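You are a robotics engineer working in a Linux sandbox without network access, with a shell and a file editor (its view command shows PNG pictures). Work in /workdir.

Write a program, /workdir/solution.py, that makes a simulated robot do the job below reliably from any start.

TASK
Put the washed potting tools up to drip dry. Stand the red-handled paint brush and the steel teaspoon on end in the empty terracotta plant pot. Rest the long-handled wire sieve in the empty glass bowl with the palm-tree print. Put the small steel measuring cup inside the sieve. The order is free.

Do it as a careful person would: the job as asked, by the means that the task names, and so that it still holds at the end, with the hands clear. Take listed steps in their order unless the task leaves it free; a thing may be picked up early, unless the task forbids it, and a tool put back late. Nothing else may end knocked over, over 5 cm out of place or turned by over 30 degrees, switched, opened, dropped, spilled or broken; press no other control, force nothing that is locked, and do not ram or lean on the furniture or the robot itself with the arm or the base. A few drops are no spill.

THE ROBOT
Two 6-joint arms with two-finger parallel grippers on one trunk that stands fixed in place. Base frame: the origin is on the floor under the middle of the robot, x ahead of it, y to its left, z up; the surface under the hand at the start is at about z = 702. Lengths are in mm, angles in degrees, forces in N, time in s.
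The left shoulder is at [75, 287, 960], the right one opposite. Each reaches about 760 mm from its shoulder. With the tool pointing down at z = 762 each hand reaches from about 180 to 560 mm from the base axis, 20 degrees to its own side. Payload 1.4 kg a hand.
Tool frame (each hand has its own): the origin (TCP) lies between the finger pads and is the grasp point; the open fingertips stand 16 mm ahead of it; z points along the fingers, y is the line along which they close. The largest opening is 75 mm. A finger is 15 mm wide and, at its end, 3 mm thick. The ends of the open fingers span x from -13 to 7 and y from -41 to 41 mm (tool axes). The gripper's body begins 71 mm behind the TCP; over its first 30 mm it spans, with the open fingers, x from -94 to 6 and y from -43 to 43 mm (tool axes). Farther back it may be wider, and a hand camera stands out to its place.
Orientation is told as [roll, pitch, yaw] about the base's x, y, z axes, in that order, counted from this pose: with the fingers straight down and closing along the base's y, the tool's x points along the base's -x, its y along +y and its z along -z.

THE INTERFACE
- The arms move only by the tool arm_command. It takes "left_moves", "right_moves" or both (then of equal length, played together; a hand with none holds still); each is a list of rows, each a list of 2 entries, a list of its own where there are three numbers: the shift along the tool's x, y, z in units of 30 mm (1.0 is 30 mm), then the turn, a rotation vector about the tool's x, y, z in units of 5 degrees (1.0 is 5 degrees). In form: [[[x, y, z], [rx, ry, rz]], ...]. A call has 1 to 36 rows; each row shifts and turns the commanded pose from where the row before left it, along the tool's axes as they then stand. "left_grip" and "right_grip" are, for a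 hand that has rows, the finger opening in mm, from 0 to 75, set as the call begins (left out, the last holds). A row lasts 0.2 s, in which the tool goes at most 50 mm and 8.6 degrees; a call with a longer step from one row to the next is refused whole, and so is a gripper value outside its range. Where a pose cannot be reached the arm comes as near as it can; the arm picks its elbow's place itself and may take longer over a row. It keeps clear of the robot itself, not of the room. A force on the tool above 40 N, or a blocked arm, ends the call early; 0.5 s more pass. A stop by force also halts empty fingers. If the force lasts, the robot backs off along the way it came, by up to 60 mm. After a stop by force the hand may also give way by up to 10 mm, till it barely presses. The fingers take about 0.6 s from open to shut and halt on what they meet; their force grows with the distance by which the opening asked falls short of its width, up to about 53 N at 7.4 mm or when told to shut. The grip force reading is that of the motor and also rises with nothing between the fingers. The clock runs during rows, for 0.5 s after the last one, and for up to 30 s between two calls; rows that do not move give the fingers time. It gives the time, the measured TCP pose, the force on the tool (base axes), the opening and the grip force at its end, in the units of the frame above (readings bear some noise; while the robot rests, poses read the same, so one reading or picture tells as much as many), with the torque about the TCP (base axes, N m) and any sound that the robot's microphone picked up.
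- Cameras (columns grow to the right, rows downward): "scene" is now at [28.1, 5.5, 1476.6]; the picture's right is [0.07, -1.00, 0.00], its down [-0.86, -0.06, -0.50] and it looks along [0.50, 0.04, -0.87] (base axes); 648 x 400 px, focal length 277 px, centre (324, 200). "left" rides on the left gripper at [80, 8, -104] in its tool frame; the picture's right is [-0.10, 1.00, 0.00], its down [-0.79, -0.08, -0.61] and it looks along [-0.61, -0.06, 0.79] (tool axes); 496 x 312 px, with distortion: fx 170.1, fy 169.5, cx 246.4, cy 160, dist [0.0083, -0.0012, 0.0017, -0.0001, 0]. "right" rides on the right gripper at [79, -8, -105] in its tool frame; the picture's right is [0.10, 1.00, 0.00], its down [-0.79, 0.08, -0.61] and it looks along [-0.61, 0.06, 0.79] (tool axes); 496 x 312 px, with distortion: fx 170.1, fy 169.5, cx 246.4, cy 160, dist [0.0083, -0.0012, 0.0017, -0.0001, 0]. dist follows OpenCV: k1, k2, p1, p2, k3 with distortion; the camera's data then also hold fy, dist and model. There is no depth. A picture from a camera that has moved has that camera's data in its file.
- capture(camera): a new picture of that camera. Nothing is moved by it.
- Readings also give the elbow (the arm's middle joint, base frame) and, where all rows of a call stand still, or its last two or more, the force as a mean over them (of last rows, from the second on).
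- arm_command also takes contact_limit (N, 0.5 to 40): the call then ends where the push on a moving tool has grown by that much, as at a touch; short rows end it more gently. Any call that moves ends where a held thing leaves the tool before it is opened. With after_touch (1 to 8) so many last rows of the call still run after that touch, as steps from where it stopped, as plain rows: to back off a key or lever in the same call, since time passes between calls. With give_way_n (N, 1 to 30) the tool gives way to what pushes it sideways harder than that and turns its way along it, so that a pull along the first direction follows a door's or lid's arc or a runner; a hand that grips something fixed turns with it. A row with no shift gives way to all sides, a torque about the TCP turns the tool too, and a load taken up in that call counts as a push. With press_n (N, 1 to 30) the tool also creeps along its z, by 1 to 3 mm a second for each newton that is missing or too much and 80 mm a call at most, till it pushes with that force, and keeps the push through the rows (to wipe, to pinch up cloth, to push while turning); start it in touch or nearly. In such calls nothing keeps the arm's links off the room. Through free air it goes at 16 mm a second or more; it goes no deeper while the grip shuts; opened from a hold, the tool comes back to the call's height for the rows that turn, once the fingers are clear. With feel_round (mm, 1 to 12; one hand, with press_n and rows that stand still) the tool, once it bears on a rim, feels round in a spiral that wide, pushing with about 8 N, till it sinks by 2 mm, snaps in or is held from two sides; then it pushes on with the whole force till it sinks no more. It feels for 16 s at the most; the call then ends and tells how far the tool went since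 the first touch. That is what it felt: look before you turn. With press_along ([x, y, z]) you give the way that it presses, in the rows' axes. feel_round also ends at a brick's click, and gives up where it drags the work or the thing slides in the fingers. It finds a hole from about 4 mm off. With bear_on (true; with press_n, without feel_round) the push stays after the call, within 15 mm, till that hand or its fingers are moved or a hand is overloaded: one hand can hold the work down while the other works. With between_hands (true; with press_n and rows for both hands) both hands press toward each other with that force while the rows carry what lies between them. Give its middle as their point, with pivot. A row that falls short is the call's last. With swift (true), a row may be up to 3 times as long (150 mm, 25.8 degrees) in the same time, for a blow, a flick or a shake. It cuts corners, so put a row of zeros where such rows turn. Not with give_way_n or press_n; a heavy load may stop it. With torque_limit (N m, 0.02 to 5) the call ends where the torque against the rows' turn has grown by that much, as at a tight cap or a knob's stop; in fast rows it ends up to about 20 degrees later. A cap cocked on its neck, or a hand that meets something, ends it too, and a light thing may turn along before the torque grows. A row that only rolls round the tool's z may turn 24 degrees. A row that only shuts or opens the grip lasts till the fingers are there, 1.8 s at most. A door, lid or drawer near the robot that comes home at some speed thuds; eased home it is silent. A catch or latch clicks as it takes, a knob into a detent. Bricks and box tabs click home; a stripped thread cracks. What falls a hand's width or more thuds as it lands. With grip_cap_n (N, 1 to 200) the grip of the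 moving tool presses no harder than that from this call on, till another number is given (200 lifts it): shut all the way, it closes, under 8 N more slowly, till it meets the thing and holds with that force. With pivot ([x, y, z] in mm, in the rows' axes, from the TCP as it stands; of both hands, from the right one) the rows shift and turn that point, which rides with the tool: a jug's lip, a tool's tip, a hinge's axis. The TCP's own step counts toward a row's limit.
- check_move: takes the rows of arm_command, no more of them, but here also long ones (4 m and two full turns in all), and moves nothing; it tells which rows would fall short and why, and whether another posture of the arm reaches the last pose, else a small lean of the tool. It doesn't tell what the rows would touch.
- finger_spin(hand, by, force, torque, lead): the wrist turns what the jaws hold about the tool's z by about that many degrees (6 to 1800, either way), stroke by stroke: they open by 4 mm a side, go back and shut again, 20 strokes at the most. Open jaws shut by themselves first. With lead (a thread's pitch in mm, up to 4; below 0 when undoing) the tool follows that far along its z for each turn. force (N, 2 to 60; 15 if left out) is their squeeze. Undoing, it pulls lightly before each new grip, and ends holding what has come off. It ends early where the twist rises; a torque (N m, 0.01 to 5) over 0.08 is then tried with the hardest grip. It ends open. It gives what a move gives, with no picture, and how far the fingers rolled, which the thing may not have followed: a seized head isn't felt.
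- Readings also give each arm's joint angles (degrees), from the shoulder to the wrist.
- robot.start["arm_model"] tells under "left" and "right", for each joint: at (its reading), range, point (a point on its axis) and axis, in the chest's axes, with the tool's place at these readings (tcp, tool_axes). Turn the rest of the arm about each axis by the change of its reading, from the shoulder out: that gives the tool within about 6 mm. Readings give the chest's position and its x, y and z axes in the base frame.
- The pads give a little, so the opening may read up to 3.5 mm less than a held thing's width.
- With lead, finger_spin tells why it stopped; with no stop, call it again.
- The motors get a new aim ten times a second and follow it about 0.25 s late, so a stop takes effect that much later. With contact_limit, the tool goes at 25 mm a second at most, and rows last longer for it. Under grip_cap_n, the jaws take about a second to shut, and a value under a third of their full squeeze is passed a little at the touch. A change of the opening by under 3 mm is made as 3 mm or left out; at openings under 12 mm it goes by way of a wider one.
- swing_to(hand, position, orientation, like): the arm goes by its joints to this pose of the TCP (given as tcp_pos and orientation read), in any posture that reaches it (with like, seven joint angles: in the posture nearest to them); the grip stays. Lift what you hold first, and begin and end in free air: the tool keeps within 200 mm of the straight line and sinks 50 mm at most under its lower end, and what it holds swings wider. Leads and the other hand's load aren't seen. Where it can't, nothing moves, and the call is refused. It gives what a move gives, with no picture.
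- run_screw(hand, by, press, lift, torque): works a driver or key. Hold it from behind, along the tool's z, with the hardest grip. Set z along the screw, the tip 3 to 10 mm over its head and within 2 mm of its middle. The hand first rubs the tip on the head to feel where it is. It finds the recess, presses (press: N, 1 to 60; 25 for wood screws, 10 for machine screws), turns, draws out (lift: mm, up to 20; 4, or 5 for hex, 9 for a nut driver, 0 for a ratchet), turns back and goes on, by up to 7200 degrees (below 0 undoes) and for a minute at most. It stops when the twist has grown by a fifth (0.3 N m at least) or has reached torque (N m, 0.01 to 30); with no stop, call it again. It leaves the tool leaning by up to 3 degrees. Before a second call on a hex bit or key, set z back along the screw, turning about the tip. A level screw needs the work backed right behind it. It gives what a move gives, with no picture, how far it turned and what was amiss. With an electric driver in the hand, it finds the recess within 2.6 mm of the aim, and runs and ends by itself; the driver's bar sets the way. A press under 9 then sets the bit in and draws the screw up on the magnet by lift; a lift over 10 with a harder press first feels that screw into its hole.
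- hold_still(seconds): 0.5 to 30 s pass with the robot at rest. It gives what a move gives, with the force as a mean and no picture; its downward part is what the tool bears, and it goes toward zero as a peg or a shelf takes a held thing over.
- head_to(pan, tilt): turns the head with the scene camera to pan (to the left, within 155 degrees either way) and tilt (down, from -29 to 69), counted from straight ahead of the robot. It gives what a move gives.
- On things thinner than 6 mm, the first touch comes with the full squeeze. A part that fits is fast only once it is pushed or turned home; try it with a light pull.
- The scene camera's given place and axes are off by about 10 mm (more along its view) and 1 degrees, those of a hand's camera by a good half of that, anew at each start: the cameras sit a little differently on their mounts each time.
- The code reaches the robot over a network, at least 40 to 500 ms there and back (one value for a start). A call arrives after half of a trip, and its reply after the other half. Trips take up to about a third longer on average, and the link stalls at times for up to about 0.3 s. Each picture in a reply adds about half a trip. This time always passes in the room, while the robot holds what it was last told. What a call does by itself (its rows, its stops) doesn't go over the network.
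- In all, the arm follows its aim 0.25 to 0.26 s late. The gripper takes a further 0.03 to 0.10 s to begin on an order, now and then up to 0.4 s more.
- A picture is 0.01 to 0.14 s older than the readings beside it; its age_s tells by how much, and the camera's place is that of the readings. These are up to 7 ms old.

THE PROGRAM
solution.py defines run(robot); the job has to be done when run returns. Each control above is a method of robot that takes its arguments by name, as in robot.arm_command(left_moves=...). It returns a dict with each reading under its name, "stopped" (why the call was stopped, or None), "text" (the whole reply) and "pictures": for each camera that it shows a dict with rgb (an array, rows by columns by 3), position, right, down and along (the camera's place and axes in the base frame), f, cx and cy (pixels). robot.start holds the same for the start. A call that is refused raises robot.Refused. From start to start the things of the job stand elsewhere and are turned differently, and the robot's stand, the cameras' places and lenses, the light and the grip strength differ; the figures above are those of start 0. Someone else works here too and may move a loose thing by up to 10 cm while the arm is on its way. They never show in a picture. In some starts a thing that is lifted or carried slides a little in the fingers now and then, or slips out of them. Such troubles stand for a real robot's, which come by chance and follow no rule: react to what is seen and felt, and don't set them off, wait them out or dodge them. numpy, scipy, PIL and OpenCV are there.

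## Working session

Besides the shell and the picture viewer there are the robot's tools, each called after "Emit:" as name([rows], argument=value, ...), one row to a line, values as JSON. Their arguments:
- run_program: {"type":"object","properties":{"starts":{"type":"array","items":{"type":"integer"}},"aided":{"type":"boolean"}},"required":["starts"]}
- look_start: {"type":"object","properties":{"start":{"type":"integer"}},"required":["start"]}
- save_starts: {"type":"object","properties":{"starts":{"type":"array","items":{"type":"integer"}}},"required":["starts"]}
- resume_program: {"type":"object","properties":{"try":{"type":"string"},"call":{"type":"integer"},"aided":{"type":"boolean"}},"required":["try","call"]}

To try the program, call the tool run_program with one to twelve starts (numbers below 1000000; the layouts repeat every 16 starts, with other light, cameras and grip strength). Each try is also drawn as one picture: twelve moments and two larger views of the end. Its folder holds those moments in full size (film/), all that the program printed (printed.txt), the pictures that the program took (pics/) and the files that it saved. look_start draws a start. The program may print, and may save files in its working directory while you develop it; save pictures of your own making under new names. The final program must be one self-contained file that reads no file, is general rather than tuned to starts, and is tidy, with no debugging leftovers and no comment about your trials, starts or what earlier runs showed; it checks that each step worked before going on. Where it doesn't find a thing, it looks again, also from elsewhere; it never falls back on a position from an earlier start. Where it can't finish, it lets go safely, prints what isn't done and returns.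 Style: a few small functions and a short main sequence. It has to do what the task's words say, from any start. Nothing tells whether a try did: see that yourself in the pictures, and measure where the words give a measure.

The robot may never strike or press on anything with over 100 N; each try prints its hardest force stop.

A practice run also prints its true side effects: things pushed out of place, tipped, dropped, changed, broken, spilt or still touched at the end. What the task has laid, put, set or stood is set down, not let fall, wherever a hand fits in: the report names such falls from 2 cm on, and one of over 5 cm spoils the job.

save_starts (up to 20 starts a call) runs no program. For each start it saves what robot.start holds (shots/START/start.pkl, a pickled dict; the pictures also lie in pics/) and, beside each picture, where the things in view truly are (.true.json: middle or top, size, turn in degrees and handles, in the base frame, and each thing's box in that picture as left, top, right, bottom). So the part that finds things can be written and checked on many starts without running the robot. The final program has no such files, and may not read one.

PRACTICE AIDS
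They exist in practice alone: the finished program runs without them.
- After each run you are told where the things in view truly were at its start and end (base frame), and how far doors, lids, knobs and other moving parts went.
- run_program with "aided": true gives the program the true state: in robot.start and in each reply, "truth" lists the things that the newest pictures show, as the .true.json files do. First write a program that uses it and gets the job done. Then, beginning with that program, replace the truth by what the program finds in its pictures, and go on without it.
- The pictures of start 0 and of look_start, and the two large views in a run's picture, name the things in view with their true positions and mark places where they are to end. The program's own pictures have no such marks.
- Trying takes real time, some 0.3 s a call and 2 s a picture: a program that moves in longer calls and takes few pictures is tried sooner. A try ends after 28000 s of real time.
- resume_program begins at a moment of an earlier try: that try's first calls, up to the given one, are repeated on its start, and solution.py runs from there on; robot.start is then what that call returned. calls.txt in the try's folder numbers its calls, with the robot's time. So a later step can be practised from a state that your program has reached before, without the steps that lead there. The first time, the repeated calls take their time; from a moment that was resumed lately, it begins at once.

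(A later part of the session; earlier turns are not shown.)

Emit:
run_program(starts=[3,5,6,7], aided=true)

```text
start 3: the program ran to its end; ended at 753 s after 267 calls; force stops 0; side effects: none; picture: runs/006_start3/film.png
truly, at the start (base frame, mm): paint brush middle [368.0, -189.0, 710.0], turned -121.0 degrees; clay plant pot middle [559.0, -240.0, 759.0], turned -162.0 degrees; teaspoon middle [470.0, 20.0, 709.0], turned -90.0 degrees; sieve middle [468.0, 224.0, 748.0], turned -1.0 degrees; medium palm-print bowl middle [620.0, 0.0, 742.0], turned -90.0 degrees; measuring cup middle [341.0, 34.0, 728.0], turned -85.0 degrees
truly, at the end (base frame, mm): paint brush middle [589.0, -222.0, 811.0], turned -141.0 degrees; clay plant pot middle [559.0, -240.0, 759.0], turned -162.0 degrees; teaspoon middle [562.0, -211.0, 776.0], turned 91.0 degrees; sieve middle [440.0, 105.0, 748.0], turned -100.0 degrees; medium palm-print bowl middle [620.0, 0.0, 742.0], turned -90.0 degrees; measuring cup middle [495.0, 177.0, 751.0], turned 31.0 degrees; flour scoop middle [370.0, -500.0, 723.0], turned -90.0 degrees; wooden spoon middle [470.0, -500.0, 710.0], turned -90.0 degrees; small nursery pot middle [380.0, -730.0, 744.0], turned -90.0 degrees
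truly, parts that move: left table drawer slides from 0 (shut) to 300 (open) mm: 0 at the start, 0 to 0 on the way, 0 at the end; right table drawer slides from 0 (shut) to 300 (open) mm: 0 at the start, 0 to 0 on the way, 0 at the end; kitchen scale tare button slides from 0 (shut) to 2 (open) mm: -0 at the start, -0 to -0 on the way, -0 at the end
sieve: the fingers did not take it properly
sieve: the fingers did not take it properly
sieve: the fingers did not take it properly

start 5: the program ran to its end; ended at 566 s after 218 calls; force stops 0; side effects: none; picture: runs/006_start5/film.png
truly, at the start (base frame, mm): paint brush middle [433.0, -215.0, 710.0], turned -103.0 degrees; clay plant pot middle [646.0, -289.0, 759.0], turned -172.0 degrees; teaspoon middle [519.0, -17.0, 709.0], turned 103.0 degrees; sieve middle [504.0, 245.0, 748.0], turned -5.0 degrees; medium palm-print bowl middle [670.0, 0.0, 742.0], turned -90.0 degrees; measuring cup middle [389.0, 17.0, 728.0], turned -85.0 degrees; flour scoop middle [420.0, -500.0, 723.0], turned -90.0 degrees; wooden spoon middle [520.0, -500.0, 710.0], turned -90.0 degrees; small nursery pot middle [430.0, -730.0, 744.0], turned -90.0 degrees
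truly, at the end (base frame, mm): paint brush middle [660.0, -255.0, 808.0], turned -117.0 degrees; clay plant pot middle [646.0, -289.0, 759.0], turned -172.0 degrees; teaspoon middle [673.0, -272.0, 775.0], turned -158.0 degrees; sieve middle [615.0, -30.0, 775.0], turned -154.0 degrees; medium palm-print bowl middle [670.0, 0.0, 742.0], turned -90.0 degrees; measuring cup middle [617.0, 1.0, 772.0], turned -177.0 degrees; flour scoop middle [420.0, -500.0, 723.0], turned -90.0 degrees; wooden spoon middle [520.0, -500.0, 710.0], turned -90.0 degrees; small nursery pot middle [430.0, -730.0, 744.0], turned -90.0 degrees
truly, parts that move: left table drawer slides from 0 (shut) to 300 (open) mm: 0 at the start, 0 to 0 on the way, 0 at the end; right table drawer slides from 0 (shut) to 300 (open) mm: 0 at the start, 0 to 0 on the way, 0 at the end; kitchen scale tare button slides from 0 (shut) to 2 (open) mm: -0 at the start, -0 to -0 on the way, -0 at the end
brush: the fingers did not take it properly

start 6: the program ran to its end; ended at 354 s after 145 calls; force stops 0; side effects: none; picture: runs/006_start6/film.png
truly, at the start (base frame, mm): paint brush middle [370.0, -180.0, 710.0], turned -90.0 degrees; clay plant pot middle [528.0, -222.0, 759.0], turned -41.0 degrees; teaspoon middle [420.0, 20.0, 709.0], turned -90.0 degrees; sieve middle [500.0, 230.0, 748.0], turned 0.0 degrees; medium palm-print bowl middle [570.0, 0.0, 742.0], turned -90.0 degrees; measuring cup middle [310.0, 39.0, 728.0], turned -67.0 degrees; left table drawer middle [455.0, 157.0, 597.0], slid to 0.0 (shut 0.0, open 300.0)
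truly, at the end (base frame, mm): paint brush middle [538.0, -188.0, 810.0], turned -114.0 degrees; clay plant pot middle [528.0, -222.0, 759.0], turned -41.0 degrees; teaspoon middle [555.0, -210.0, 774.0], turned -23.0 degrees; sieve middle [571.0, 62.0, 774.0], turned 89.0 degrees; medium palm-print bowl middle [570.0, 0.0, 742.0], turned -90.0 degrees; measuring cup middle [520.0, -26.0, 780.0], turned -149.0 degrees; flour scoop middle [320.0, -500.0, 723.0], turned -90.0 degrees; wooden spoon middle [420.0, -500.0, 710.0], turned -90.0 degrees; small nursery pot middle [330.0, -730.0, 744.0], turned -90.0 degrees; kitchen scale tare button middle [549.0, -530.0, 721.0], slid to -0.0 (shut 0.0, open 2.0)
truly, parts that move: left table drawer slides from 0 (shut) to 300 (open) mm: 0 at the start, 0 to 0 on the way, 0 at the end; kitchen scale tare button slides from 0 (shut) to 2 (open) mm: -0 at the start, -0 to -0 on the way, -0 at the end; right table drawer slides from 0 (shut) to 300 (open) mm: 0 at the start, 0 to 0 on the way, 0 at the end

start 7: the program ran to its end; ended at 343 s after 145 calls; force stops 0; side effects: none; picture: runs/006_start7/film.png
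truly, at the start (base frame, mm): paint brush middle [356.0, -296.0, 710.0], turned -102.0 degrees; clay plant pot middle [509.0, -294.0, 759.0], turned -70.0 degrees; teaspoon middle [468.0, 4.0, 709.0], turned 103.0 degrees; sieve middle [459.0, 188.0, 748.0], turned -176.0 degrees; medium palm-print bowl middle [620.0, -50.0, 742.0], turned -90.0 degrees; measuring cup middle [380.0, -42.0, 728.0], turned -90.0 degrees
truly, at the end (base frame, mm): paint brush middle [547.0, -306.0, 806.0], turned -54.0 degrees; clay plant pot middle [570.0, -338.0, 759.0], turned -68.0 degrees; teaspoon middle [598.0, -366.0, 778.0], turned 142.0 degrees; sieve middle [565.0, -18.0, 777.0], turned 148.0 degrees; medium palm-print bowl middle [620.0, -50.0, 742.0], turned -90.0 degrees; measuring cup middle [571.0, -71.0, 777.0], turned -158.0 degrees; flour scoop middle [370.0, -550.0, 723.0], turned -90.0 degrees; wooden spoon middle [470.0, -550.0, 710.0], turned -90.0 degrees; small nursery pot middle [380.0, -780.0, 744.0], turned -90.0 degrees
truly, parts that move: left table drawer slides from 0 (shut) to 300 (open) mm: 0 at the start, 0 to 0 on the way, 0 at the end; right table drawer slides from 0 (shut) to 300 (open) mm: 0 at the start, 0 to 0 on the way, 0 at the end; kitchen scale tare button slides from 0 (shut) to 2 (open) mm: -0 at the start, -0 to -0 on the way, -0 at the end
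```

```bash
cd /workdir; cut -c1-200 runs/006_start3/log.txt | grep -v '^.\{10\}      \.' | head -120
```

```text
 32  96.7 cal [451  58 128 136 215 117 156 138 238 188 305 194 140] [  0.3   0.2  -0.4  -5.6  -0.1   0.9 -18.9   1.1  -1.5] [-1.6  0.7  0.7  2.9 -1.6  2.4 14.7  2.2  1.2]
 32  96.7 table plant pot q0.23 (0.21/1.00 0.24/0.27 0.24/0.41) mid [ 558.3 -242.4  763.9] yaw 5 tilt 0 TRUE d[-0.7 -2.4  4.9] yaw -162.0 tilt 0 foot [702.0, 817.0]
 32  96.7 table glass bowl q0.33 (0.34/1.00 0.40/0.30 0.34/0.84) mid [620.5  -3.2 746.5] yaw -3 tilt 0 TRUE d[ 0.5 -3.2  4.5] yaw -90.0 tilt 0 foot [702.0, 783.0]
 32  96.7 table teaspoon q0.36 (0.22/1.00 0.19/1.00 0.51/1.00) mid [472.   17.8 709. ] yaw -90 tilt 0 TRUE d[ 2.  -2.2  0. ] yaw -90.0 tilt 0 foot [702.0, 716.0]
 32  96.7 table sieve q0.19 (0.16/1.00 0.22/0.99 0.28/0.77) mid [470.3 221.4 737.9] yaw -2 tilt 5 TRUE d[  2.3  -2.6 -10.1] yaw -1.0 tilt 0 foot [702.0, 795.0]
 32  96.7 table measuring cup q0.41 (0.30/1.00 0.26/0.26 0.00/0.00) mid [342.8  33.8 728. ] yaw -85 tilt 0 TRUE d[ 1.8 -0.2  0. ] yaw -85.0 tilt 0 foot [702.0, 754.0]
 32  96.7 table brush q0.49 (0.40/1.00 0.24/0.46 0.00/0.00) mid [ 368.8 -186.7  710.5] yaw -122 tilt 0 TRUE d[0.8 2.3 0.5] yaw -121.0 tilt 0 foot [702.0, 719.0]
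 32  96.7 gauge [ 1.8 -0.2  0. ]
 32  96.7 plan teaspoon right cost 5.8 grasp x12 tilt -30 cant 0 cam -1 q [ 26.  58.  91.  13.  65. 116.] -> [ -0.  52.  74.  43.  50. -81.] [ 562.3 -219.8  779.1]
 33 119.6 grip 29 -> 29.6 0.1 F [ 1.2 -0.4  0.7] 
 36 127.0 nudge teaspoon q0.41 (0.22/0.98 0.62/0.87) mid [471.4  20.2 709. ] yaw -91 tilt 0 TRUE d[-0.4  0.5  0. ] yaw -90.0 tilt 0 foot [702.0, 716.0]
 40 135.5 lowered [-0.2  0.1 -0. ] [ 0.3 -0.  -0.6]
 41 137.5 grip 0 -> 4.7 60.1 F [-0.7 -0.2  2. ] w4.7 in tool [-0.3 -0.  16.8]
 44 139.7 hand teaspoon q0.50 (0.25/0.37 0.72/0.44) mid [471.2  19.7 751.1] yaw -90 tilt 2 TRUE d[ 0.4 -0.   0.1] yaw -89.0 tilt 5 foot [743.0, 760.0]
 44 139.7     hold change [0.1 0.1 0.7] r[ 1.1 -1.  -0.2]
 48 157.8 hand teaspoon q0.12 (0.03/0.33 0.20/0.41) mid [ 560.6 -226.9  922.3] yaw 81 tilt 72 TRUE d[ 1.8 -4.6 -4.7] yaw 85.0 tilt 70 foot [859.0, 995.0]
 48 157.8     hold change [ 0.1  0.2 -0.2] r[ 0.2 -0.4 -0.1]
 48 157.8 nudge plant pot q0.26 (0.22/0.96 0.36/0.44) mid [ 561.7 -242.9  763.9] yaw 6 tilt 0 TRUE d[ 0.9 -2.7  4.9] yaw -162.0 tilt 0 foot [702.0, 817.0]
 53 168.3 lowered [-0.4  0.2 -0.8] [ 0.  -0.  -0.3]
 54 170.3 grip 29 -> 28.9 0.1 F [ 0.1 -0.1  1.3] 
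 59 185.8 vessel teaspoon q0.12 (0.04/1.00 0.20/1.00) mid [ 580.9 -203.4  779.6] yaw -179 tilt 92 TRUE d[15.1  8.8  3.6] yaw 86.0 tilt 67 foot [709.0, 843.0]
 59 185.8     in vessel [25.  44.3 76.2] r[ 44.1 -95.9  84.1] change [  4.8 -12.7 -17.7] r[  0.2 -21.6  32.1]
 60 192.6 plan sieve left cost inf grasp x130 tilt 49 cant -8 cam -1 q [  7.  42. 110. -11.  86.   3.] -> [23. 82. 24. 31. 94. 17.] [615.9 -10.1 728.4]
 60 192.6 plan sieve left cost 5.9 grasp x131 tilt 20 cant 0 cam -1 q [ 9. 59. 63. 49. 92.  6.] -> [ 33.  54.  74.  53.  77. -67.] [458.5 174.4 702.3]
 61 195.9 grip 49 -> 49.1 0.0 F [ 0.2 -0.5 -0.2] 
 64 201.8 nudge sieve q0.25 (0.18/0.65 0.31/0.73) mid [470.9 220.7 737.9] yaw -3 tilt 5 TRUE d[  1.1  -3.  -10.1] yaw -1.0 tilt 0 foot [702.0, 795.0]
 68 209.8 lowered [ 0.6 -0.1 -0.6] [ 0.  -0.2 -0.1]
 69 211.8 grip 0 -> 25.4 60.1 F [-5.1  1.6  1.4] w25.4 in tool [73.4  2.6 -0.1]
 72 213.8 hand sieve q0.29 (0.21/0.35 0.37/0.41) mid [469.  220.7 776.9] yaw -2 tilt 6 TRUE d[ 1.2 -3.  -9.1] yaw -2.0 tilt 1 foot [736.0, 837.0]
 72 213.8     hold change [-0.2 -0.1 -0.3] r[ 0.2  0.4 -0. ]
 76 225.1 hand sieve q0.29 (0.20/0.26 0.36/0.37) mid [446.4 110.  789.2] yaw -98 tilt 7 TRUE d[ 2.6  0.3 -8.8] yaw -98.0 tilt 1 foot [749.0, 846.0]
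 76 225.1     hold change [-0.4  0.   1.2] r[-3.2  0.9  0.2]
 81 233.9 lowered [ 0.5 -0.2  3.4] [-0.1 -0.2  0.2]
 82 235.9 grip 49 -> 48.4 0.1 F [-3.4  2.3  1.1] 
 85 247.8 plan sieve right cost 0.5 grasp x139 tilt -10 cant 0 cam +1 q [ 44.  55.  70.  38.  82. -39.] -> [30. 52. 68. 43. 92. -1.] [624.3  -1.2 728.1]
 86 250.2 grip 49 -> 48.8 0.0 F [ 1.4 -1.4  0.8] 
 89 257.9 nudge sieve q0.12 (0.05/0.83 0.21/0.66) mid [443.6  86.  737.9] yaw -100 tilt 5 TRUE d[ 0.8 -7.8 -3.1] yaw -101.0 tilt 15 foot [648.0, 833.0]
 93 266.2 lowered [-0.4 -0.1 -1.8] [-0.2  0.2  0. ]
 94 268.1 grip 0 -> 0.0 45.9 F [0.2 0.8 1.1] w0.0 in tool [-74.3   2.9  47.5]
 95 270.1 grip 49 -> 48.4 0.0 F [ 0.2 -0.3  0.5] 
126 365.8 table sieve q0.05 (0.07/1.00 0.02/0.77 0.03/0.57) mid [444.1  84.4 737.9] yaw -102 tilt 5 TRUE d[ 1.3 -9.3 -3.1] yaw -101.0 tilt 15 foot [648.0, 833.0]
126 365.8 plan sieve right cost 0.5 grasp x139 tilt -10 cant 0 cam +1 q [ 42.  50.  79.  34.  83. -38.] -> [30. 52. 68. 43. 92. -1.] [624.3  -1.2 728.1]
127 371.0 grip 49 -> 48.4 0.0 F [ 2.4 -1.8  0.7] 
130 378.6 nudge sieve q0.13 (0.08/0.76 0.20/0.71) mid [444.3  82.8 737.9] yaw -102 tilt 5 TRUE d[  1.5 -10.9  -3.1] yaw -101.0 tilt 15 foot [648.0, 833.0]
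134 386.6 lowered [-1.5 -1.8 -3.3] [-0.3  0.5  0. ]
135 388.8 grip 0 -> 0.0 46.2 F [-4.3 -2.5  0.8] w0.0 in tool [-80.2   2.6  47. ]
136 390.9 grip 49 -> 48.4 0.1 F [-2.2 -0.6  1.3] 
167 487.3 table sieve q0.05 (0.07/1.00 0.02/0.78 0.03/0.56) mid [443.8  83.1 737.9] yaw -102 tilt 5 TRUE d[  1.  -10.6  -3.1] yaw -101.0 tilt 15 foot [648.0, 833.0]
167 487.3 plan sieve right cost 0.5 grasp x139 tilt -10 cant 0 cam +1 q [ 42.  50.  79.  34.  82. -38.] -> [30. 52. 68. 43. 92. -1.] [624.3  -1.2 728.1]
168 492.7 grip 49 -> 48.4 0.0 F [ 2.4 -3.2  0.8] 
171 500.1 nudge sieve q0.13 (0.08/0.79 0.18/0.71) mid [443.8  82.5 737.9] yaw -102 tilt 5 TRUE d[  1.  -11.2  -3.1] yaw -101.0 tilt 15 foot [648.0, 833.0]
175 508.0 lowered [-2.9 -1.8 -3.7] [-0.7  0.6  0.1]
176 510.1 grip 0 -> 0.0 46.1 F [0.8 0.5 0.9] w0.0 in tool [-80.1   2.   46.2]
177 512.3 grip 49 -> 49.5 0.0 F [-1.6 -1.   0.7] 
208 607.8 table sieve q0.05 (0.07/1.00 0.02/0.78 0.03/0.55) mid [444.1  84.3 737.9] yaw -103 tilt 5 TRUE d[ 1.3 -9.5 -3.1] yaw -101.0 tilt 15 foot [648.0, 833.0]
208 607.8 plan measuring cup left cost 1.0 grasp x104 tilt 10 cant 0 cam -1 q [ 48.  52.  80.  46.  84. -37.] -> [ 16.  53.  69.  45. 113.  38.] [475.2 157.2 720. ]
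209 613.3 grip 43 -> 42.5 0.1 F [2.1 0.1 0.3] 
212 620.7 nudge measuring cup q0.45 (0.33/0.51 0.55/0.64) mid [343.5  30.6 728. ] yaw -86 tilt 0 TRUE d[ 0.7 -3.2  0. ] yaw -85.0 tilt 0 foot [702.0, 754.0]
216 628.8 lowered [-0.6 -1.9  0.3] [ 0.  -0.1  0.4]
217 631.2 grip 0 -> 19.5 60.5 F [-2.   1.5  1.5] w19.5 in tool [71.1 -1.2 16. ]
220 634.0 hand measuring cup q0.44 (0.36/0.34 0.49/0.47) mid [342.5  33.7 818.1] yaw -87 tilt 1 TRUE d[ 1.7 -2.1 -2.9] yaw -85.0 tilt 1 foot [793.0, 849.0]
220 634.0     hold change [0.3 0.2 2. ] r[ 0.4 -1.2  0.9]
224 646.4 hand measuring cup q0.40 (0.20/0.47 0.61/0.46) mid [503.  168.8 852.8] yaw 26 tilt 20 TRUE d[ 8.2 -0.9 -3.2] yaw 27.0 tilt 19 foot [803.0, 909.0]
224 646.4     hold change [-0.2 -0.1  0.3] r[ 1.5 -0.7 -0.8]
229 656.5 lowered [-0.1  0.   1.4] [ 0.  -0.3 -0.1]
230 658.4 grip 43 -> 43.7 0.0 F [-3.2  0.8  1.3] 
235 671.6 vessel measuring cup q0.21 (0.11/0.53 0.27/1.00) mid [503.2 173.3 746.4] yaw 32 tilt 19 TRUE d[ 6.4 -3.4 -4.6] yaw 31.0 tilt 18 foot [700.0, 803.0]
235 671.6     in vessel [-10.1  15.7   5. ] r[ 15.2 -13.  133.9] change [ -3.5  -2.4 -11.1] r[-3.5  0.8  5.4]
236 678.4 plan brush right cost 1.4 grasp x-31 tilt -10 cant 0 cam +1 q [ 27.  39. 116.  12.  86. -35.] -> [-11.  60.  95. -72.  15.  16.] [ 599.1 -231.4  823.6]
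237 681.0 grip 53 -> 53.4 0.0 F [ 2.  -1.4  0.3] 
240 687.2 nudge brush q0.53 (0.39/0.83 0.70/0.66) mid [ 366.9 -186.1  710.5] yaw -121 tilt 0 TRUE d[-2.9  3.2  0.5] yaw -121.0 tilt 0 foot [702.0, 719.0]
244 695.1 lowered [-2.5 -1.2 -1. ] [-0.4  0.1 -0.1]
245 697.5 grip 0 -> 21.8 60.6 F [0.1 0.8 3.1] w21.8 in tool [30.5 -3.9  2.2]
248 700.1 hand brush q0.50 (0.42/0.55 0.61/0.39) mid [ 361.  -187.9  795.1] yaw -119 tilt 2 TRUE d[-0.8  3.3 -0.9] yaw -120.0 tilt 1 foot [786.0, 806.0]
248 700.1     hold change [0.8 2.  0.5] r[-0.9 -2.1 -2.4]
252 711.7 hand brush q0.32 (0.11/0.82 0.73/0.40) mid [ 595.8 -237.6 1025.1] yaw -170 tilt 76 TRUE d[ 1.  -4.4 -0.9] yaw -171.0 tilt 79 foot [913.0, 1138.0]
252 711.7     hold change [ 0.2 -1.2  3.1] r[5.3 3.4 2. ]
252 711.7 nudge plant pot q0.23 (0.23/1.00 0.00/0.00) mid [ 560.2 -241.9  763.9] yaw 6 tilt 0 TRUE d[-0.6 -1.7  4.9] yaw -162.0 tilt 0 foot [702.0, 817.0]
255 716.6 hand brush q0.44 (0.30/0.80 0.71/0.40) mid [ 585.3 -239.   968.7] yaw -176 tilt 72 TRUE d[ 0.5 -0.8  0.7] yaw -175.0 tilt 75 foot [856.0, 1079.0]
255 716.6     hold change [0.7 2.1 0.6] r[ 4.   0.1 -0.6]
255 716.6 nudge plant pot q0.23 (0.23/0.85 0.00/0.00) mid [ 560.1 -242.1  763.9] yaw 6 tilt 0 TRUE d[-0.7 -1.9  4.9] yaw -162.0 tilt 0 foot [702.0, 817.0]
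260 728.6 lowered [ 0.1  1.4 -0. ] [-0.4 -0.1  0.1]
261 730.6 grip 53 -> 53.0 0.1 F [-1.8  0.5  2. ] 
266 745.6 vessel brush q0.25 (0.16/0.93 0.34/0.85) mid [ 587.5 -223.8  810.1] yaw -142 tilt 60 TRUE d[-3.3 -1.5 -0.9] yaw -141.0 tilt 62 foot [708.0, 915.0]
266 745.6     in vessel [ 34.4  20.2 103.4] r[  70.7   30.7 -126.3] change [ 15.5 -11.1 -12.2] r[ -8.2 -15.5   8.5]
267 752.4 cpu 40
```

View /workdir/runs/006_start3/film.png

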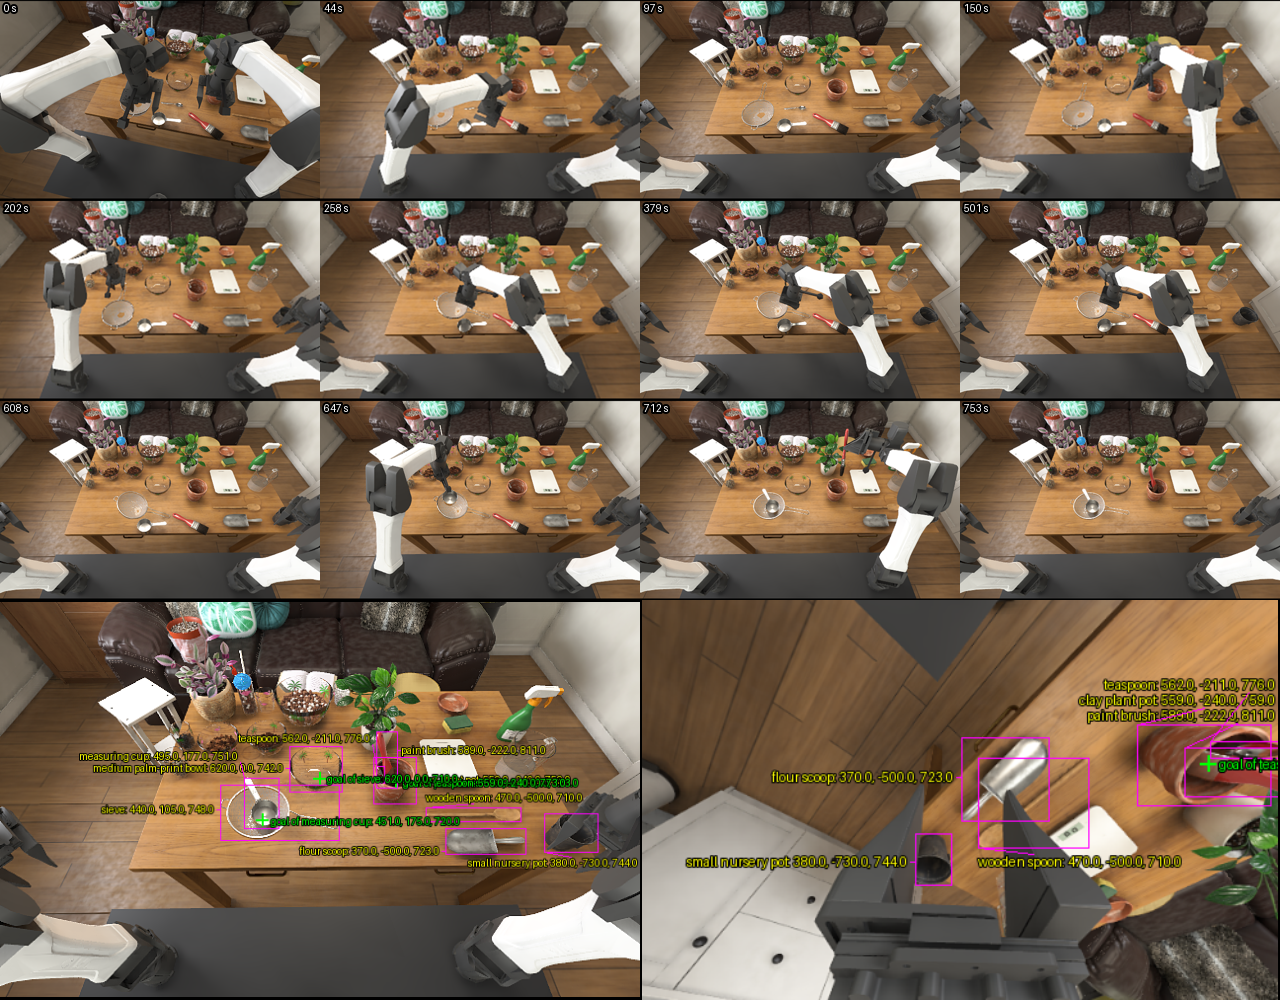

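```bash
cd /workdir; cut -c1-190 runs/006_start5/log.txt | grep -v '^.\{10\}      \.' | grep -v 'hold change' | sed -n '8,200p'
```

```text
 32  90.3 gauge [-8.9  4.5  0. ]
 32  90.3 plan teaspoon right cost 3.7 grasp x-26 tilt 20 cant -0 cam +1 q [20. 71. 58. 46. 73. 94.] -> [ -2.  48.  93. -19.  69. -18.] [ 659.1 -269.9  782.9]
 33 113.7 grip 29 -> 29.3 0.2 F [ 1.6 -0.2 -0.4] 
 36 120.6 nudge teaspoon q0.28 (0.12/0.87 0.42/1.00) mid [511.2  -9.3 709. ] yaw 104 tilt 0 TRUE d[1.1 3.1 0. ] yaw 103.0 tilt 0 foot [702.0, 716.0]
 40 127.5 lowered [-0.5 -0.4 -2.9] [-0.1  0.1 -0.2]
 41 129.3 grip 0 -> 6.7 57.2 F [3.2 0.3 0.5] w6.7 in tool [20.3 -1.4 16.8]
 44 131.1 hand teaspoon q0.38 (0.18/0.54 0.57/0.59) mid [506.9 -11.3 746.7] yaw 105 tilt 2 TRUE d[0.9 2.2 0.7] yaw 104.0 tilt 1 foot [738.0, 753.0]
 48 145.0 hand teaspoon q0.17 (0.18/0.54 0.16/0.63) mid [ 650.2 -268.6  916.5] yaw -156 tilt 79 TRUE d[ 3.2 -0.1 -3.5] yaw -160.0 tilt 76 foot [851.0, 990.0]
 48 145.0 nudge plant pot q0.19 (0.19/0.90 0.18/0.17) mid [ 636.2 -283.1  763.9] yaw -4 tilt 0 TRUE d[-0.8  1.3  4.9] yaw -172.0 tilt 0 foot [702.0, 817.0]
 53 154.5 lowered [-0.9  0.2 -1.3] [-0.2  0.2  0.4]
 54 156.3 grip 29 -> 28.8 0.0 F [-4.8  1.4  0.8] 
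 59 169.6 vessel teaspoon q0.15 (0.01/1.00 0.30/1.00) mid [ 657.  -267.8  776.2] yaw 7 tilt 111 TRUE d[-7.1  1.7  1.2] yaw -160.0 tilt 69 foot [707.0, 843.0]
 59 169.6     in vessel [22.9 21.6 78.5] r[118.9  36.8 -71.6] change [ 4.4 -7.2 -4.7] r[-16.7  29.3  13.1]
 60 175.7 plan sieve left cost inf grasp x130 tilt 49 cant -8 cam -1 q [  4.  42. 111. -20.  79.  -2.] -> [22. 83. 23. 22. 89. 14.] [653.3  -0.8 728.4]
 60 175.7 plan sieve left cost 6.4 grasp x131 tilt 20 cant 0 cam -1 q [ 6. 58. 66. 38. 88.  1.] -> [ 32.  58.  65.  48.  74. -69.] [502.2 177.7 702.3]
 61 178.7 grip 49 -> 49.0 0.0 F [-0.4 -0.8 -1.1] 
 64 184.3 nudge sieve q0.24 (0.16/0.62 0.32/0.72) mid [491.7 247.9 737.9] yaw -4 tilt 5 TRUE d[ -3.3  -1.6 -10.1] yaw -5.0 tilt 0 foot [702.0, 795.0]
 68 191.5 lowered [ 2.9 -0.4  1. ] [ 0.  -0.6  0.2]
 69 193.4 grip 0 -> 25.4 57.0 F [ 4.3 -0.7  1.5] w25.4 in tool [73.6  1.6  1.3]
 72 195.5 hand sieve q0.31 (0.20/0.37 0.39/0.48) mid [487.9 247.9 775.5] yaw -4 tilt 6 TRUE d[-3.2 -1.6 -9.5] yaw -5.0 tilt 1 foot [734.0, 836.0]
 76 205.9 hand sieve q0.28 (0.12/0.27 0.39/0.44) mid [488.9 114.7 788.7] yaw -99 tilt 7 TRUE d[ 0.9  2.2 -8.3] yaw -100.0 tilt 1 foot [749.0, 846.0]
 81 213.6 lowered [ 1.6  1.1 -0.1] [-0.2  0.4  0.1]
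 82 215.4 grip 49 -> 48.5 0.0 F [ 3.  -2.  -0.1] 
 85 226.8 plan sieve right cost 0.9 grasp x139 tilt -20 cant 0 cam +1 q [ 38.  58.  65.  34.  76. -42.] -> [28. 54. 67. 33. 92. -4.] [662.    7.9 728.1]
 86 229.1 grip 49 -> 48.7 0.1 F [ 2.3 -1.1  1.3] 
 89 236.8 nudge sieve q0.27 (0.19/0.82 0.37/0.69) mid [486.1 110.1 737.9] yaw -100 tilt 5 TRUE d[ -3.    1.5 -10.1] yaw -101.0 tilt 3 foot [698.0, 799.0]
 93 243.8 lowered [-0.6  0.3 -1. ] [-0.2  0.  -0.1]
 94 245.8 grip 0 -> 25.7 57.0 F [-0.2 -1.2  1.1] w25.7 in tool [-61.1  -2.9  50.1]
 97 247.7 hand sieve q0.35 (0.24/0.60 0.53/0.35) mid [476.3 102.8 765.3] yaw -100 tilt 4 TRUE d[-2.8  1.3 -9.7] yaw -101.0 tilt 2 foot [721.0, 829.0]
100 255.1 hand sieve q0.35 (0.19/0.48 0.56/0.38) mid [595.7 -27.2 838.4] yaw -150 tilt 4 TRUE d[  2.6   0.3 -12.6] yaw -151.0 tilt 5 foot [789.0, 913.0]
100 255.1 nudge glass bowl q0.60 (0.62/0.24 0.52/0.08) mid [652.1   2.8 746.5] yaw -6 tilt 0 TRUE d[-8.9 -1.8  4.5] yaw -90.0 tilt 0 foot [702.0, 783.0]
105 264.1 lowered [3.4 3.  3.6] [-0.2 -1.1 -0.4]
106 265.9 grip 49 -> 48.5 0.1 F [-1.4 -1.3  1.4] 
111 281.0 vessel sieve q0.23 (0.23/0.80 0.23/0.70) mid [605.3 -23.7 766.5] yaw -150 tilt 7 TRUE d[-0.7  2.8 -8.5] yaw -153.0 tilt 4 foot [718.0, 832.0]
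111 281.0     in vessel [13.   4.9 28.6] r[   8.    -4.5 -144.2] change [-9.3  3.4  2. ] r[5.  1.7 0.7]
112 288.2 plan measuring cup right cost 3.7 grasp x113 tilt -40 cant 0 cam +1 q [ 30.  37. 114.   7.  57. -62.] -> [ 37.  59.  55.  37. 110.  25.] [645.1   5.4 745. ]
113 290.5 grip 43 -> 42.5 0.1 F [ 1.7 -0.4 -0.4] 
116 298.1 nudge measuring cup q0.31 (0.25/0.91 0.36/1.00) mid [379.7  20.3 728. ] yaw -84 tilt 0 TRUE d[-0.3 -1.2  0. ] yaw -85.0 tilt 0 foot [702.0, 754.0]
120 305.2 lowered [-1.6  1.2 -0.3] [-0.3 -0.3 -0.2]
121 307.1 grip 0 -> 19.7 57.1 F [-2.4 -1.2  1.3] w19.7 in tool [-37.4  -2.6  65.1]
124 308.9 hand measuring cup q0.28 (0.31/0.76 0.16/0.18) mid [373.3  16.6 766. ] yaw -85 tilt 1 TRUE d[ 1.2 -0.9  0. ] yaw -86.0 tilt 2 foot [738.0, 794.0]
128 320.8 hand measuring cup q0.09 (0.00/0.00 0.13/0.20) mid [602.    0.5 876.2] yaw -176 tilt 12 TRUE d[4.  3.  3.2] yaw -176.0 tilt 12 foot [829.0, 917.0]
133 329.6 lowered [-0.3  0.1  5.6] [ 0.  -0.3 -0. ]
134 331.5 grip 43 -> 42.7 0.0 F [2.6 1.6 0.7] 
139 347.1 vessel measuring cup q0.20 (0.20/0.81 0.20/0.95) mid [606.2   5.5 773.4] yaw -174 tilt 10 TRUE d[-0.9  1.   0.4] yaw -176.0 tilt 11 foot [732.0, 814.0]
139 347.1     in vessel [ 17.1 -11.5  12.6] r[ -3.5 -15.7 -22.6] change [ 0.5 -3.2 -4.3] r[0.3 0.  2.2]
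140 354.2 plan brush right cost 5.5 grasp x-29 tilt -10 cant -16 cam +1 q [ 18.  56.  81.  49.  77. -66.] -> [ 13.  53. 104. -64. 154.  14.] [ 637.4 -331.7  821.7]
141 356.6 grip 53 -> 52.6 0.1 F [ 3.1 -1.9  2.3] 
144 363.8 nudge brush q0.51 (0.42/0.89 0.63/0.68) mid [ 423.4 -207.8  710.5] yaw -101 tilt 0 TRUE d[-0.6  2.7  0.5] yaw -103.0 tilt 0 foot [702.0, 719.0]
148 370.6 lowered [2.  1.3 0. ] [ 0.3 -0.3 -0.3]
149 372.6 grip 0 -> 0.0 39.9 F [-1.  -1.1  3. ] w0.0 in tool [39.8  4.1 13.3]
150 374.6 grip 53 -> 52.8 0.1 F [-1.5 -0.3  0.5] 
181 464.9 table brush q0.43 (0.38/1.00 0.17/0.61 0.00/0.00) mid [ 423.  -209.9  710.5] yaw -95 tilt 0 TRUE d[-0.1  2.6  0.5] yaw -96.0 tilt 0 foot [702.0, 719.0]
181 464.9 plan brush right cost 4.6 grasp x-78 tilt 0 cant -8 cam -1 q [ 19.  50.  94.  39.  90. 111.] -> [  15.   71.   46.   41.  165. -109.] [ 645.7 -331.8  819.3]
182 468.6 grip 53 -> 52.8 0.1 F [ 1.8 -2.3  0.8] 
185 474.1 nudge brush q0.49 (0.41/1.00 0.56/1.00) mid [ 422.9 -208.   710.5] yaw -95 tilt 0 TRUE d[-0.2  4.4  0.5] yaw -96.0 tilt 0 foot [702.0, 719.0]
189 482.5 lowered [-3.1 -0.7 -2.2] [ 0.5 -0.3  0.1]
190 484.4 grip 0 -> 30.0 56.7 F [-2.5 -0.5  1.4] w30.0 in tool [-81.8   1.1   9.6]
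193 487.4 hand brush q0.51 (0.52/0.60 0.47/0.24) mid [ 420.4 -211.2  820.3] yaw -95 tilt 4 TRUE d[ 2.3  2.3 -0.7] yaw -96.0 tilt 1 foot [811.0, 830.0]
198 507.8 hand brush q0.56 (0.19/0.11 0.69/0.31) mid [ 645.7 -319.1  993.4] yaw 86 tilt 71 TRUE d[ 0.6 -2.6  5.4] yaw 87.0 tilt 70 foot [879.0, 1097.0]
198 507.8 nudge plant pot q0.21 (0.21/0.71 0.00/0.00) mid [ 636.3 -282.3  763.9] yaw 2 tilt 0 TRUE d[-0.8  2.2  4.9] yaw -172.0 tilt 0 foot [702.0, 817.0]
201 511.1 hand brush q0.50 (0.03/0.10 0.65/0.29) mid [ 603.6 -322.5  973.6] yaw 64 tilt 72 TRUE d[0.6 2.9 6.6] yaw 62.0 tilt 73 foot [857.0, 1077.0]
201 511.1 nudge plant pot q0.29 (0.29/0.40 0.00/0.00) mid [ 636.8 -282.2  763.9] yaw 2 tilt 0 TRUE d[-0.3  2.3  4.9] yaw -172.0 tilt 0 foot [702.0, 817.0]
206 533.6 hand brush q0.27 (0.12/0.60 0.55/0.31) mid [ 636.4 -249.8  980.6] yaw -89 tilt 78 TRUE d[ 9.3 -0.3  3.6] yaw -91.0 tilt 73 foot [866.0, 1087.0]
206 533.6 nudge plant pot q0.20 (0.20/0.88 0.00/0.00) mid [ 636.5 -282.1  763.9] yaw 2 tilt 0 TRUE d[-0.6  2.3  4.9] yaw -172.0 tilt 0 foot [702.0, 817.0]
211 544.4 lowered [-0.2 -0.1  1. ] [-0.1 -0.3  0.1]
212 546.2 grip 53 -> 53.0 0.0 F [ 0.6 -0.9  0.6] 
217 559.3 vessel brush q0.22 (0.21/0.94 0.25/0.65) mid [ 652.6 -245.5  804.7] yaw -112 tilt 66 TRUE d[ 1.6  5.  -3.3] yaw -117.0 tilt 60 foot [707.0, 910.0]
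217 559.3     in vessel [24.1 39.5 98.7] r[  81.2    8.  -116. ] change [ 16.1  -0.4 -17.9] r[ 12.  -11.6   2.9]
218 565.4 cpu 32
```

```bash
cd /workdir; for s in 6 7; do echo == $s; cut -c1-190 runs/006_start$s/log.txt | grep -v '^.\{10\}      \.' | grep -E 'plan |!!|vessel|grip 0|table plant|nudge plant' ; done
```

```text
== 6
 32  85.8 table plant pot q0.27 (0.24/1.00 0.19/0.27 0.47/0.06) mid [ 528.8 -221.5  763.9] yaw -1 tilt 0 TRUE d[0.8 0.5 4.9] yaw -41.0 tilt 0 foot [702.0, 817.0]
 32  85.8 plan teaspoon right cost 7.1 grasp x13 tilt -30 cant -8 cam -1 q [ 25.  60.  87.  30.  59. 116.] -> [ 14.  39. 103.   1. 108.  13.] [ 559.7 -221.8  779.1]
 32  85.8 plan teaspoon right cost 8.7 grasp x14 tilt -10 cant 0 cam +1 q [ 41.  64.  66.  46.  82. -48.] -> [ 38.  59.  76.  46.  80. -80.] [413.6 -11.9 702. ]
 41 131.2 grip 0 -> 4.6 56.6 F [-2.  -1.2  1.2] w4.6 in tool [ 1.4 -0.5 17.4]
 48 145.1 nudge plant pot q0.30 (0.26/0.76 0.38/0.38) mid [ 529.3 -223.   763.9] yaw -1 tilt 0 TRUE d[-0.2 -0.4  4.9] yaw -41.0 tilt 0 foot [702.0, 817.0]
 59 167.5 vessel teaspoon q0.12 (0.06/0.76 0.18/0.94) mid [ 558.4 -217.6  771.5] yaw -47 tilt 87 TRUE d[ 3.8  3.9 -3.5] yaw -2.0 tilt 64 foot [709.0, 841.0]
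 59 167.5     in vessel [34.9  9.4 67.2] r[ 28.6 -82.6  14.2] change [ -5.7   9.4 -14.4] r[ 28.8 -12.3  -4.8]
 60 172.8 plan sieve left cost 2.9 grasp x131 tilt 20 cant -8 cam -1 q [ 6. 60. 62. 42. 84.  4.] -> [ 20.  64.  46.  69. 109. 110.] [572.3  -4.9 728.1]
 69 188.5 grip 0 -> 25.3 57.4 F [ 2.1 -0.4  1.9] w25.3 in tool [74.1  3.1  2.9]
 87 224.7 vessel sieve q0.23 (0.22/0.81 0.24/0.92) mid [571.   58.9 766.9] yaw 89 tilt 5 TRUE d[-1.5 -2.5 -7.1] yaw 89.0 tilt 1 foot [726.0, 822.0]
 87 224.7     in vessel [ 2.1 -7.1 28. ] r[-5.   1.2 87.2] change [-2.7  4.3  1.8] r[2.4 0.8 2.2]
 88 231.5 plan measuring cup right cost 2.2 grasp x113 tilt -30 cant 0 cam +1 q [ 37.  39. 106.  29.  61. -73.] -> [32. 51. 66. 52. 95.  3.] [554.9 -15.8 746.5]
 98 249.9 grip 0 -> 19.4 57.2 F [-0.7 -0.6  1.5] w19.4 in tool [-47.4  -0.1  57.7]
116 285.8 vessel measuring cup q0.21 (0.17/0.70 0.25/1.00) mid [523.6 -27.6 779.8] yaw -149 tilt 19 TRUE d[ 2.1 -1.1 -0.2] yaw -149.0 tilt 19 foot [726.0, 833.0]
116 285.8     in vessel [-7.7 17.  13.1] r[ 20.9  -5.3 122.3] change [-1.2 -1.8 -3.3] r[ 5.2 -1.   2.7]
117 292.5 plan brush right cost 0.9 grasp x-32 tilt 0 cant 0 cam +1 q [ 32.  45. 106.  32.  90. -57.] -> [ -3.  37. 131. -57.  31. -30.] [ 517.5 -185.7  822.2]
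126 310.6 grip 0 -> 22.1 57.7 F [-0.2 -0.6  1.7] w22.1 in tool [33.2 -1.9  6.9]
133 323.3 nudge plant pot q0.26 (0.26/0.92 0.00/0.00) mid [ 529.  -222.4  763.9] yaw -1 tilt 0 TRUE d[-0.5  0.2  4.9] yaw -41.0 tilt 0 foot [702.0, 817.0]
144 348.9 vessel brush q0.34 (0.25/1.00 0.43/0.99) mid [ 541.1 -188.   810.6] yaw -114 tilt 61 TRUE d[1.6 0.5 0.6] yaw -114.0 tilt 62 foot [707.0, 914.0]
144 348.9     in vessel [ 16.8  39.3 104. ] r[  70.9   18.  -111. ] change [ 16.8   8.8 -16.3] r[ -3.3 -20.3  -3.1]
== 7
 32  87.5 table plant pot q0.15 (0.02/1.00 0.27/0.27 0.00/0.00) mid [ 515.  -298.8  763.9] yaw 1 tilt 0 TRUE d[-55.   39.2   4.9] yaw -68.0 tilt 0 foot [702.0, 817.0]
 32  87.5 plan teaspoon right cost 5.0 grasp x-27 tilt 20 cant -8 cam +1 q [ 22.  59.  85.  25.  70. 105.] -> [  9.  32. 125. -26. 124.  33.] [ 533.6 -316.6  782.9]
 41 124.8 grip 0 -> 6.4 59.1 F [-3.3 -1.8  2.2] w6.4 in tool [19.6  0.2 22.6]
 48 137.4 nudge plant pot q0.09 (0.09/0.60 0.09/0.19) mid [ 529.2 -295.6  763.9] yaw -4 tilt 0 TRUE d[-46.5  45.5   4.9] yaw -68.0 tilt 0 foot [702.0, 817.0]
 48 137.4 table plant pot q0.25 (0.25/0.34 0.25/0.39) mid [ 576.  -346.2  763.9] yaw 1 tilt 0 TRUE d[ 0.3 -5.1  4.9] yaw -68.0 tilt 0 foot [702.0, 817.0]
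 51 140.7 nudge plant pot q0.30 (0.33/0.62 0.21/0.26) mid [ 575.7 -343.7  763.9] yaw 1 tilt 0 TRUE d[ 0.  -2.6  4.9] yaw -68.0 tilt 0 foot [702.0, 817.0]
 62 162.9 vessel teaspoon q0.23 (0.18/0.70 0.26/0.91) mid [ 601.3 -367.9  779.6] yaw 41 tilt 93 TRUE d[ 5.6 -9.8  6.6] yaw 135.0 tilt 66 foot [706.0, 840.0]
 62 162.9     in vessel [ 30.3 -29.2  79.9] r[-108.4   24.3   96.5] change [ -2.4  -0.8 -16.2] r[ -9.7  13.9 -10.8]
 63 168.2 plan sieve left cost 0.9 grasp x139 tilt -20 cant 0 cam +1 q [ 21.  26. 128.   6.  99.  20.] -> [31. 57. 64. 40. 89. -3.] [630.7 -57.1 728.1]
 72 183.1 grip 0 -> 25.5 59.0 F [ 0.4 -0.7  1.5] w25.5 in tool [-59.   -1.1  50.8]
 89 215.7 vessel sieve q0.30 (0.34/0.79 0.27/0.86) mid [572.8 -20.  768.3] yaw 147 tilt 2 TRUE d[ 2.1  1.1 -8.7] yaw 148.0 tilt 4 foot [717.0, 838.0]
 89 215.7     in vessel [ 4.2 -1.5 27.6] r[ -3.4   0.1 154.9] change [-0.2 -0.4  1.5] r[-0.5 -0.6 -0. ]
 90 222.2 plan measuring cup right cost 2.2 grasp x113 tilt -30 cant 0 cam +1 q [ 23.  35. 117.  16.  61. -61.] -> [24. 54. 62. 49. 91.  4.] [610.1 -62.2 745.6]
 99 239.0 grip 0 -> 19.2 59.3 F [-1.4 -1.1  0.9] w19.2 in tool [-45.1  -1.2  57.9]
116 272.0 vessel measuring cup q0.28 (0.22/0.66 0.32/0.91) mid [577.1 -73.6 777.3] yaw -156 tilt 14 TRUE d[0.4 0.5 0.3] yaw -158.0 tilt 16 foot [728.0, 826.0]
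116 272.0     in vessel [12.1 14.2 13. ] r[  8.7 -13.8  56.9] change [-1.1 -1.7 -3.5] r[1.6 0.5 2. ]
117 278.4 plan brush right cost 1.6 grasp x-35 tilt 20 cant -0 cam +1 q [ 22.  49. 109.  35. 105. -53.] -> [ 18.  47. 118. -65. 151.   2.] [ 572.6 -317.   826.3]
126 296.8 grip 0 -> 23.4 58.6 F [-1.2 -0.4  3.3] w23.4 in tool [26.5 -4.8 22.9]
133 313.3 nudge plant pot q0.26 (0.62/0.13 0.00/0.00) mid [ 576.4 -343.1  763.9] yaw 2 tilt 0 TRUE d[ 0.7 -2.   4.9] yaw -68.0 tilt 0 foot [702.0, 817.0]
144 337.7 vessel brush q0.14 (0.12/1.00 0.16/1.00) mid [ 553.6 -321.9  815.7] yaw -53 tilt 128 TRUE d[  0.9 -12.8   9.7] yaw -54.0 tilt 121 foot [707.0, 904.0]
144 337.7     in vessel [-16.5  17.6 118.5] r[-139.6   61.6   72.7] change [ 5.1 10.1 14.3] r[-3.2 28.3  1.7]
```

```bash
cd /workdir; for s in 3 5 6 7; do echo == $s; grep -E 'in tool' runs/006_start$s/log.txt | sed -E 's/^ *([0-9]+) .*w([0-9.]+) in tool \[(.*)\]/\1 \2 \3/' | python -c "
import sys
out=[];last=None
for l in sys.stdin:
    v=l.split(); n=int(v[0]); w=float(v[1]); p=[round(float(x)) for x in v[2:5]]
    if last is None or n-last>12 or w==0: out.append('\n%d w%.0f:'%(n,w))
    out.append('%d,%d,%d'%tuple(p)); last=n
print(' '.join(out))
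"; done; cat runs/005_start3/log.txt | sed -n '9,22p' | cut -c1-220
```

```text
== 3

41 w5: 0,0,17 -1,-1,17 -8,3,17 -6,0,15 -6,-1,15 -7,-1,15 -7,-2,16 -6,-1,15 
69 w25: 73,3,0 75,3,0 71,-2,1 70,-3,1 71,-3,1 71,-3,1 71,-3,1 71,-3,2 
94 w0: -74,3,48 
135 w0: -80,3,47 
176 w0: -80,2,46 
217 w20: 71,-1,16 70,-1,17 72,4,15 71,5,16 71,4,15 69,5,16 70,5,15 69,5,16 
245 w22: 30,-4,2 32,-2,2 30,3,8 32,3,6 30,4,8 30,2,9 30,0,8 29,1,10 30,0,8
== 5

41 w7: 20,-1,17 22,-2,18 24,3,16 22,3,16 20,2,17 22,2,17 21,2,17 22,2,17 
69 w25: 74,2,1 74,1,2 76,0,2 74,1,0 73,0,0 74,1,1 74,1,0 74,1,0 
94 w26: -61,-3,50 -62,-2,51 -62,0,49 -62,-1,49 -62,-1,49 -64,-2,48 -63,-1,48 -64,-1,48 
121 w20: -37,-3,65 -37,-2,65 -30,-6,66 -34,-4,66 -35,-4,66 -35,-5,66 -36,-4,66 -37,-4,65 
149 w0: 40,4,13 
190 w30: -82,1,10 -82,-1,10 -80,1,9 -79,4,13 -79,-9,12 -80,-7,11 -78,-3,9 -78,-3,10 -79,-2,9 -78,-2,10
== 6

41 w5: 1,0,17 1,0,18 2,2,18 1,0,17 0,1,17 0,1,17 0,1,18 0,0,17 
69 w25: 74,3,3 74,4,4 70,5,5 72,6,5 73,6,4 73,5,5 72,5,4 73,5,4 -72,54,169 183,637,212 -47,0,58 -46,-1,58 -44,2,58 -46,1,58 -46,0,58 -46,0,57 -46,1,58 -46,1,58 
126 w22: 33,-2,7 33,-2,6 30,1,9 30,-1,7 31,-1,8 31,-2,8 30,-2,8 30,-1,8
== 7

41 w6: 20,0,23 20,0,23 26,5,19 25,5,19 25,6,19 25,7,20 25,7,19 25,5,20 24,6,20 
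72 w26: -59,-1,51 -58,-2,52 -60,1,53 -60,-1,54 -60,0,53 -60,-1,53 -59,-2,54 -59,-1,53 -35,54,144 101,586,207 -45,-1,58 -44,-1,59 -48,4,57 -48,2,58 -47,1,58 -48,2,58 -49,1,58 -48,1,59 
126 w23: 26,-5,23 27,-5,23 32,6,15 32,5,16 32,6,17 32,7,17 33,7,17 32,6,17
 33 115.4 grip 26 -> 25.7 0.0 F [ 1.4 -1.5  0.5]
 36 122.4 nudge teaspoon q0.39 (0.21/1.00 0.57/1.00) mid [472.5  21.2 709. ] yaw -91 tilt 0 TRUE d[2.5 1.2 0. ] yaw -90.0 tilt 0 foot [702.0, 716.0]
 37 126.7    slow lag [ 0.   0.9 -0.2 -0.2 -0.7  0.2] z 751.4 F [-1.9 -0.8  2.5]
 38 128.2    slow lag [-0.   0.5 -0.2 -0.3 -0.4 -0. ] z 732.2 F [-3.6 -1.4  0.7]
 39 129.6    slow lag [-0.   0.8 -0.1 -0.2 -0.1 -0.1] z 731.2 F [-0.7  0.2  1.9]
 40 131.3    slow lag [-0.   0.9 -0.2  0.3  0.2 -0.2] z 723.1 F [-1.5 -0.5  2.3]
 40 131.3 lowered [0.7 0.9 0.8] [-0.2  0.4 -0.1]
 42 134.0 grip 0 -> 4.7 60.3 F [-2.  -0.3  1.5]
 43 136.9 !! arm_command stopped in row 7 (right hand): the held thing left the tool; the commanded pose is now the measured one | ["right joints allow a turn about the tool's z of: [0.0, -230.0]", 'head pan, tilt: [0.0,
 44 144.8 plan teaspoon right cost 7.1 grasp x14 tilt -30 cant -8 cam -1 q [ 26.  64.  78.  29.  61. 111.] -> [ 14.  40.  99.  -1. 114.  16.] [ 589.2 -247.8  779.1]
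 44 144.8 plan teaspoon right cost 8.3 grasp x15 tilt -10 cant 0 cam +1 q [ 40.  69.  55.  46.  84. -52.] -> [ 38.  61.  70.  44.  82. -85.] [455.2 -11.9 702. ]
 45 153.8 grip 26 -> 26.1 0.1 F [ 1.6 -2.3  1.1]
 48 160.7 nudge teaspoon q0.35 (0.20/1.00 0.51/1.00) mid [466.5  35.9 709. ] yaw -84 tilt 0 TRUE d[ 2.5 -0.1  0. ] yaw -82.0 tilt 18 foot [698.0, 721.0]
 49 165.6    slow lag [ 0.1  0.6  0.2 -0.5 -0.4 -0.2] z 746.0 F [-8.3 -4.1  3.3]
```

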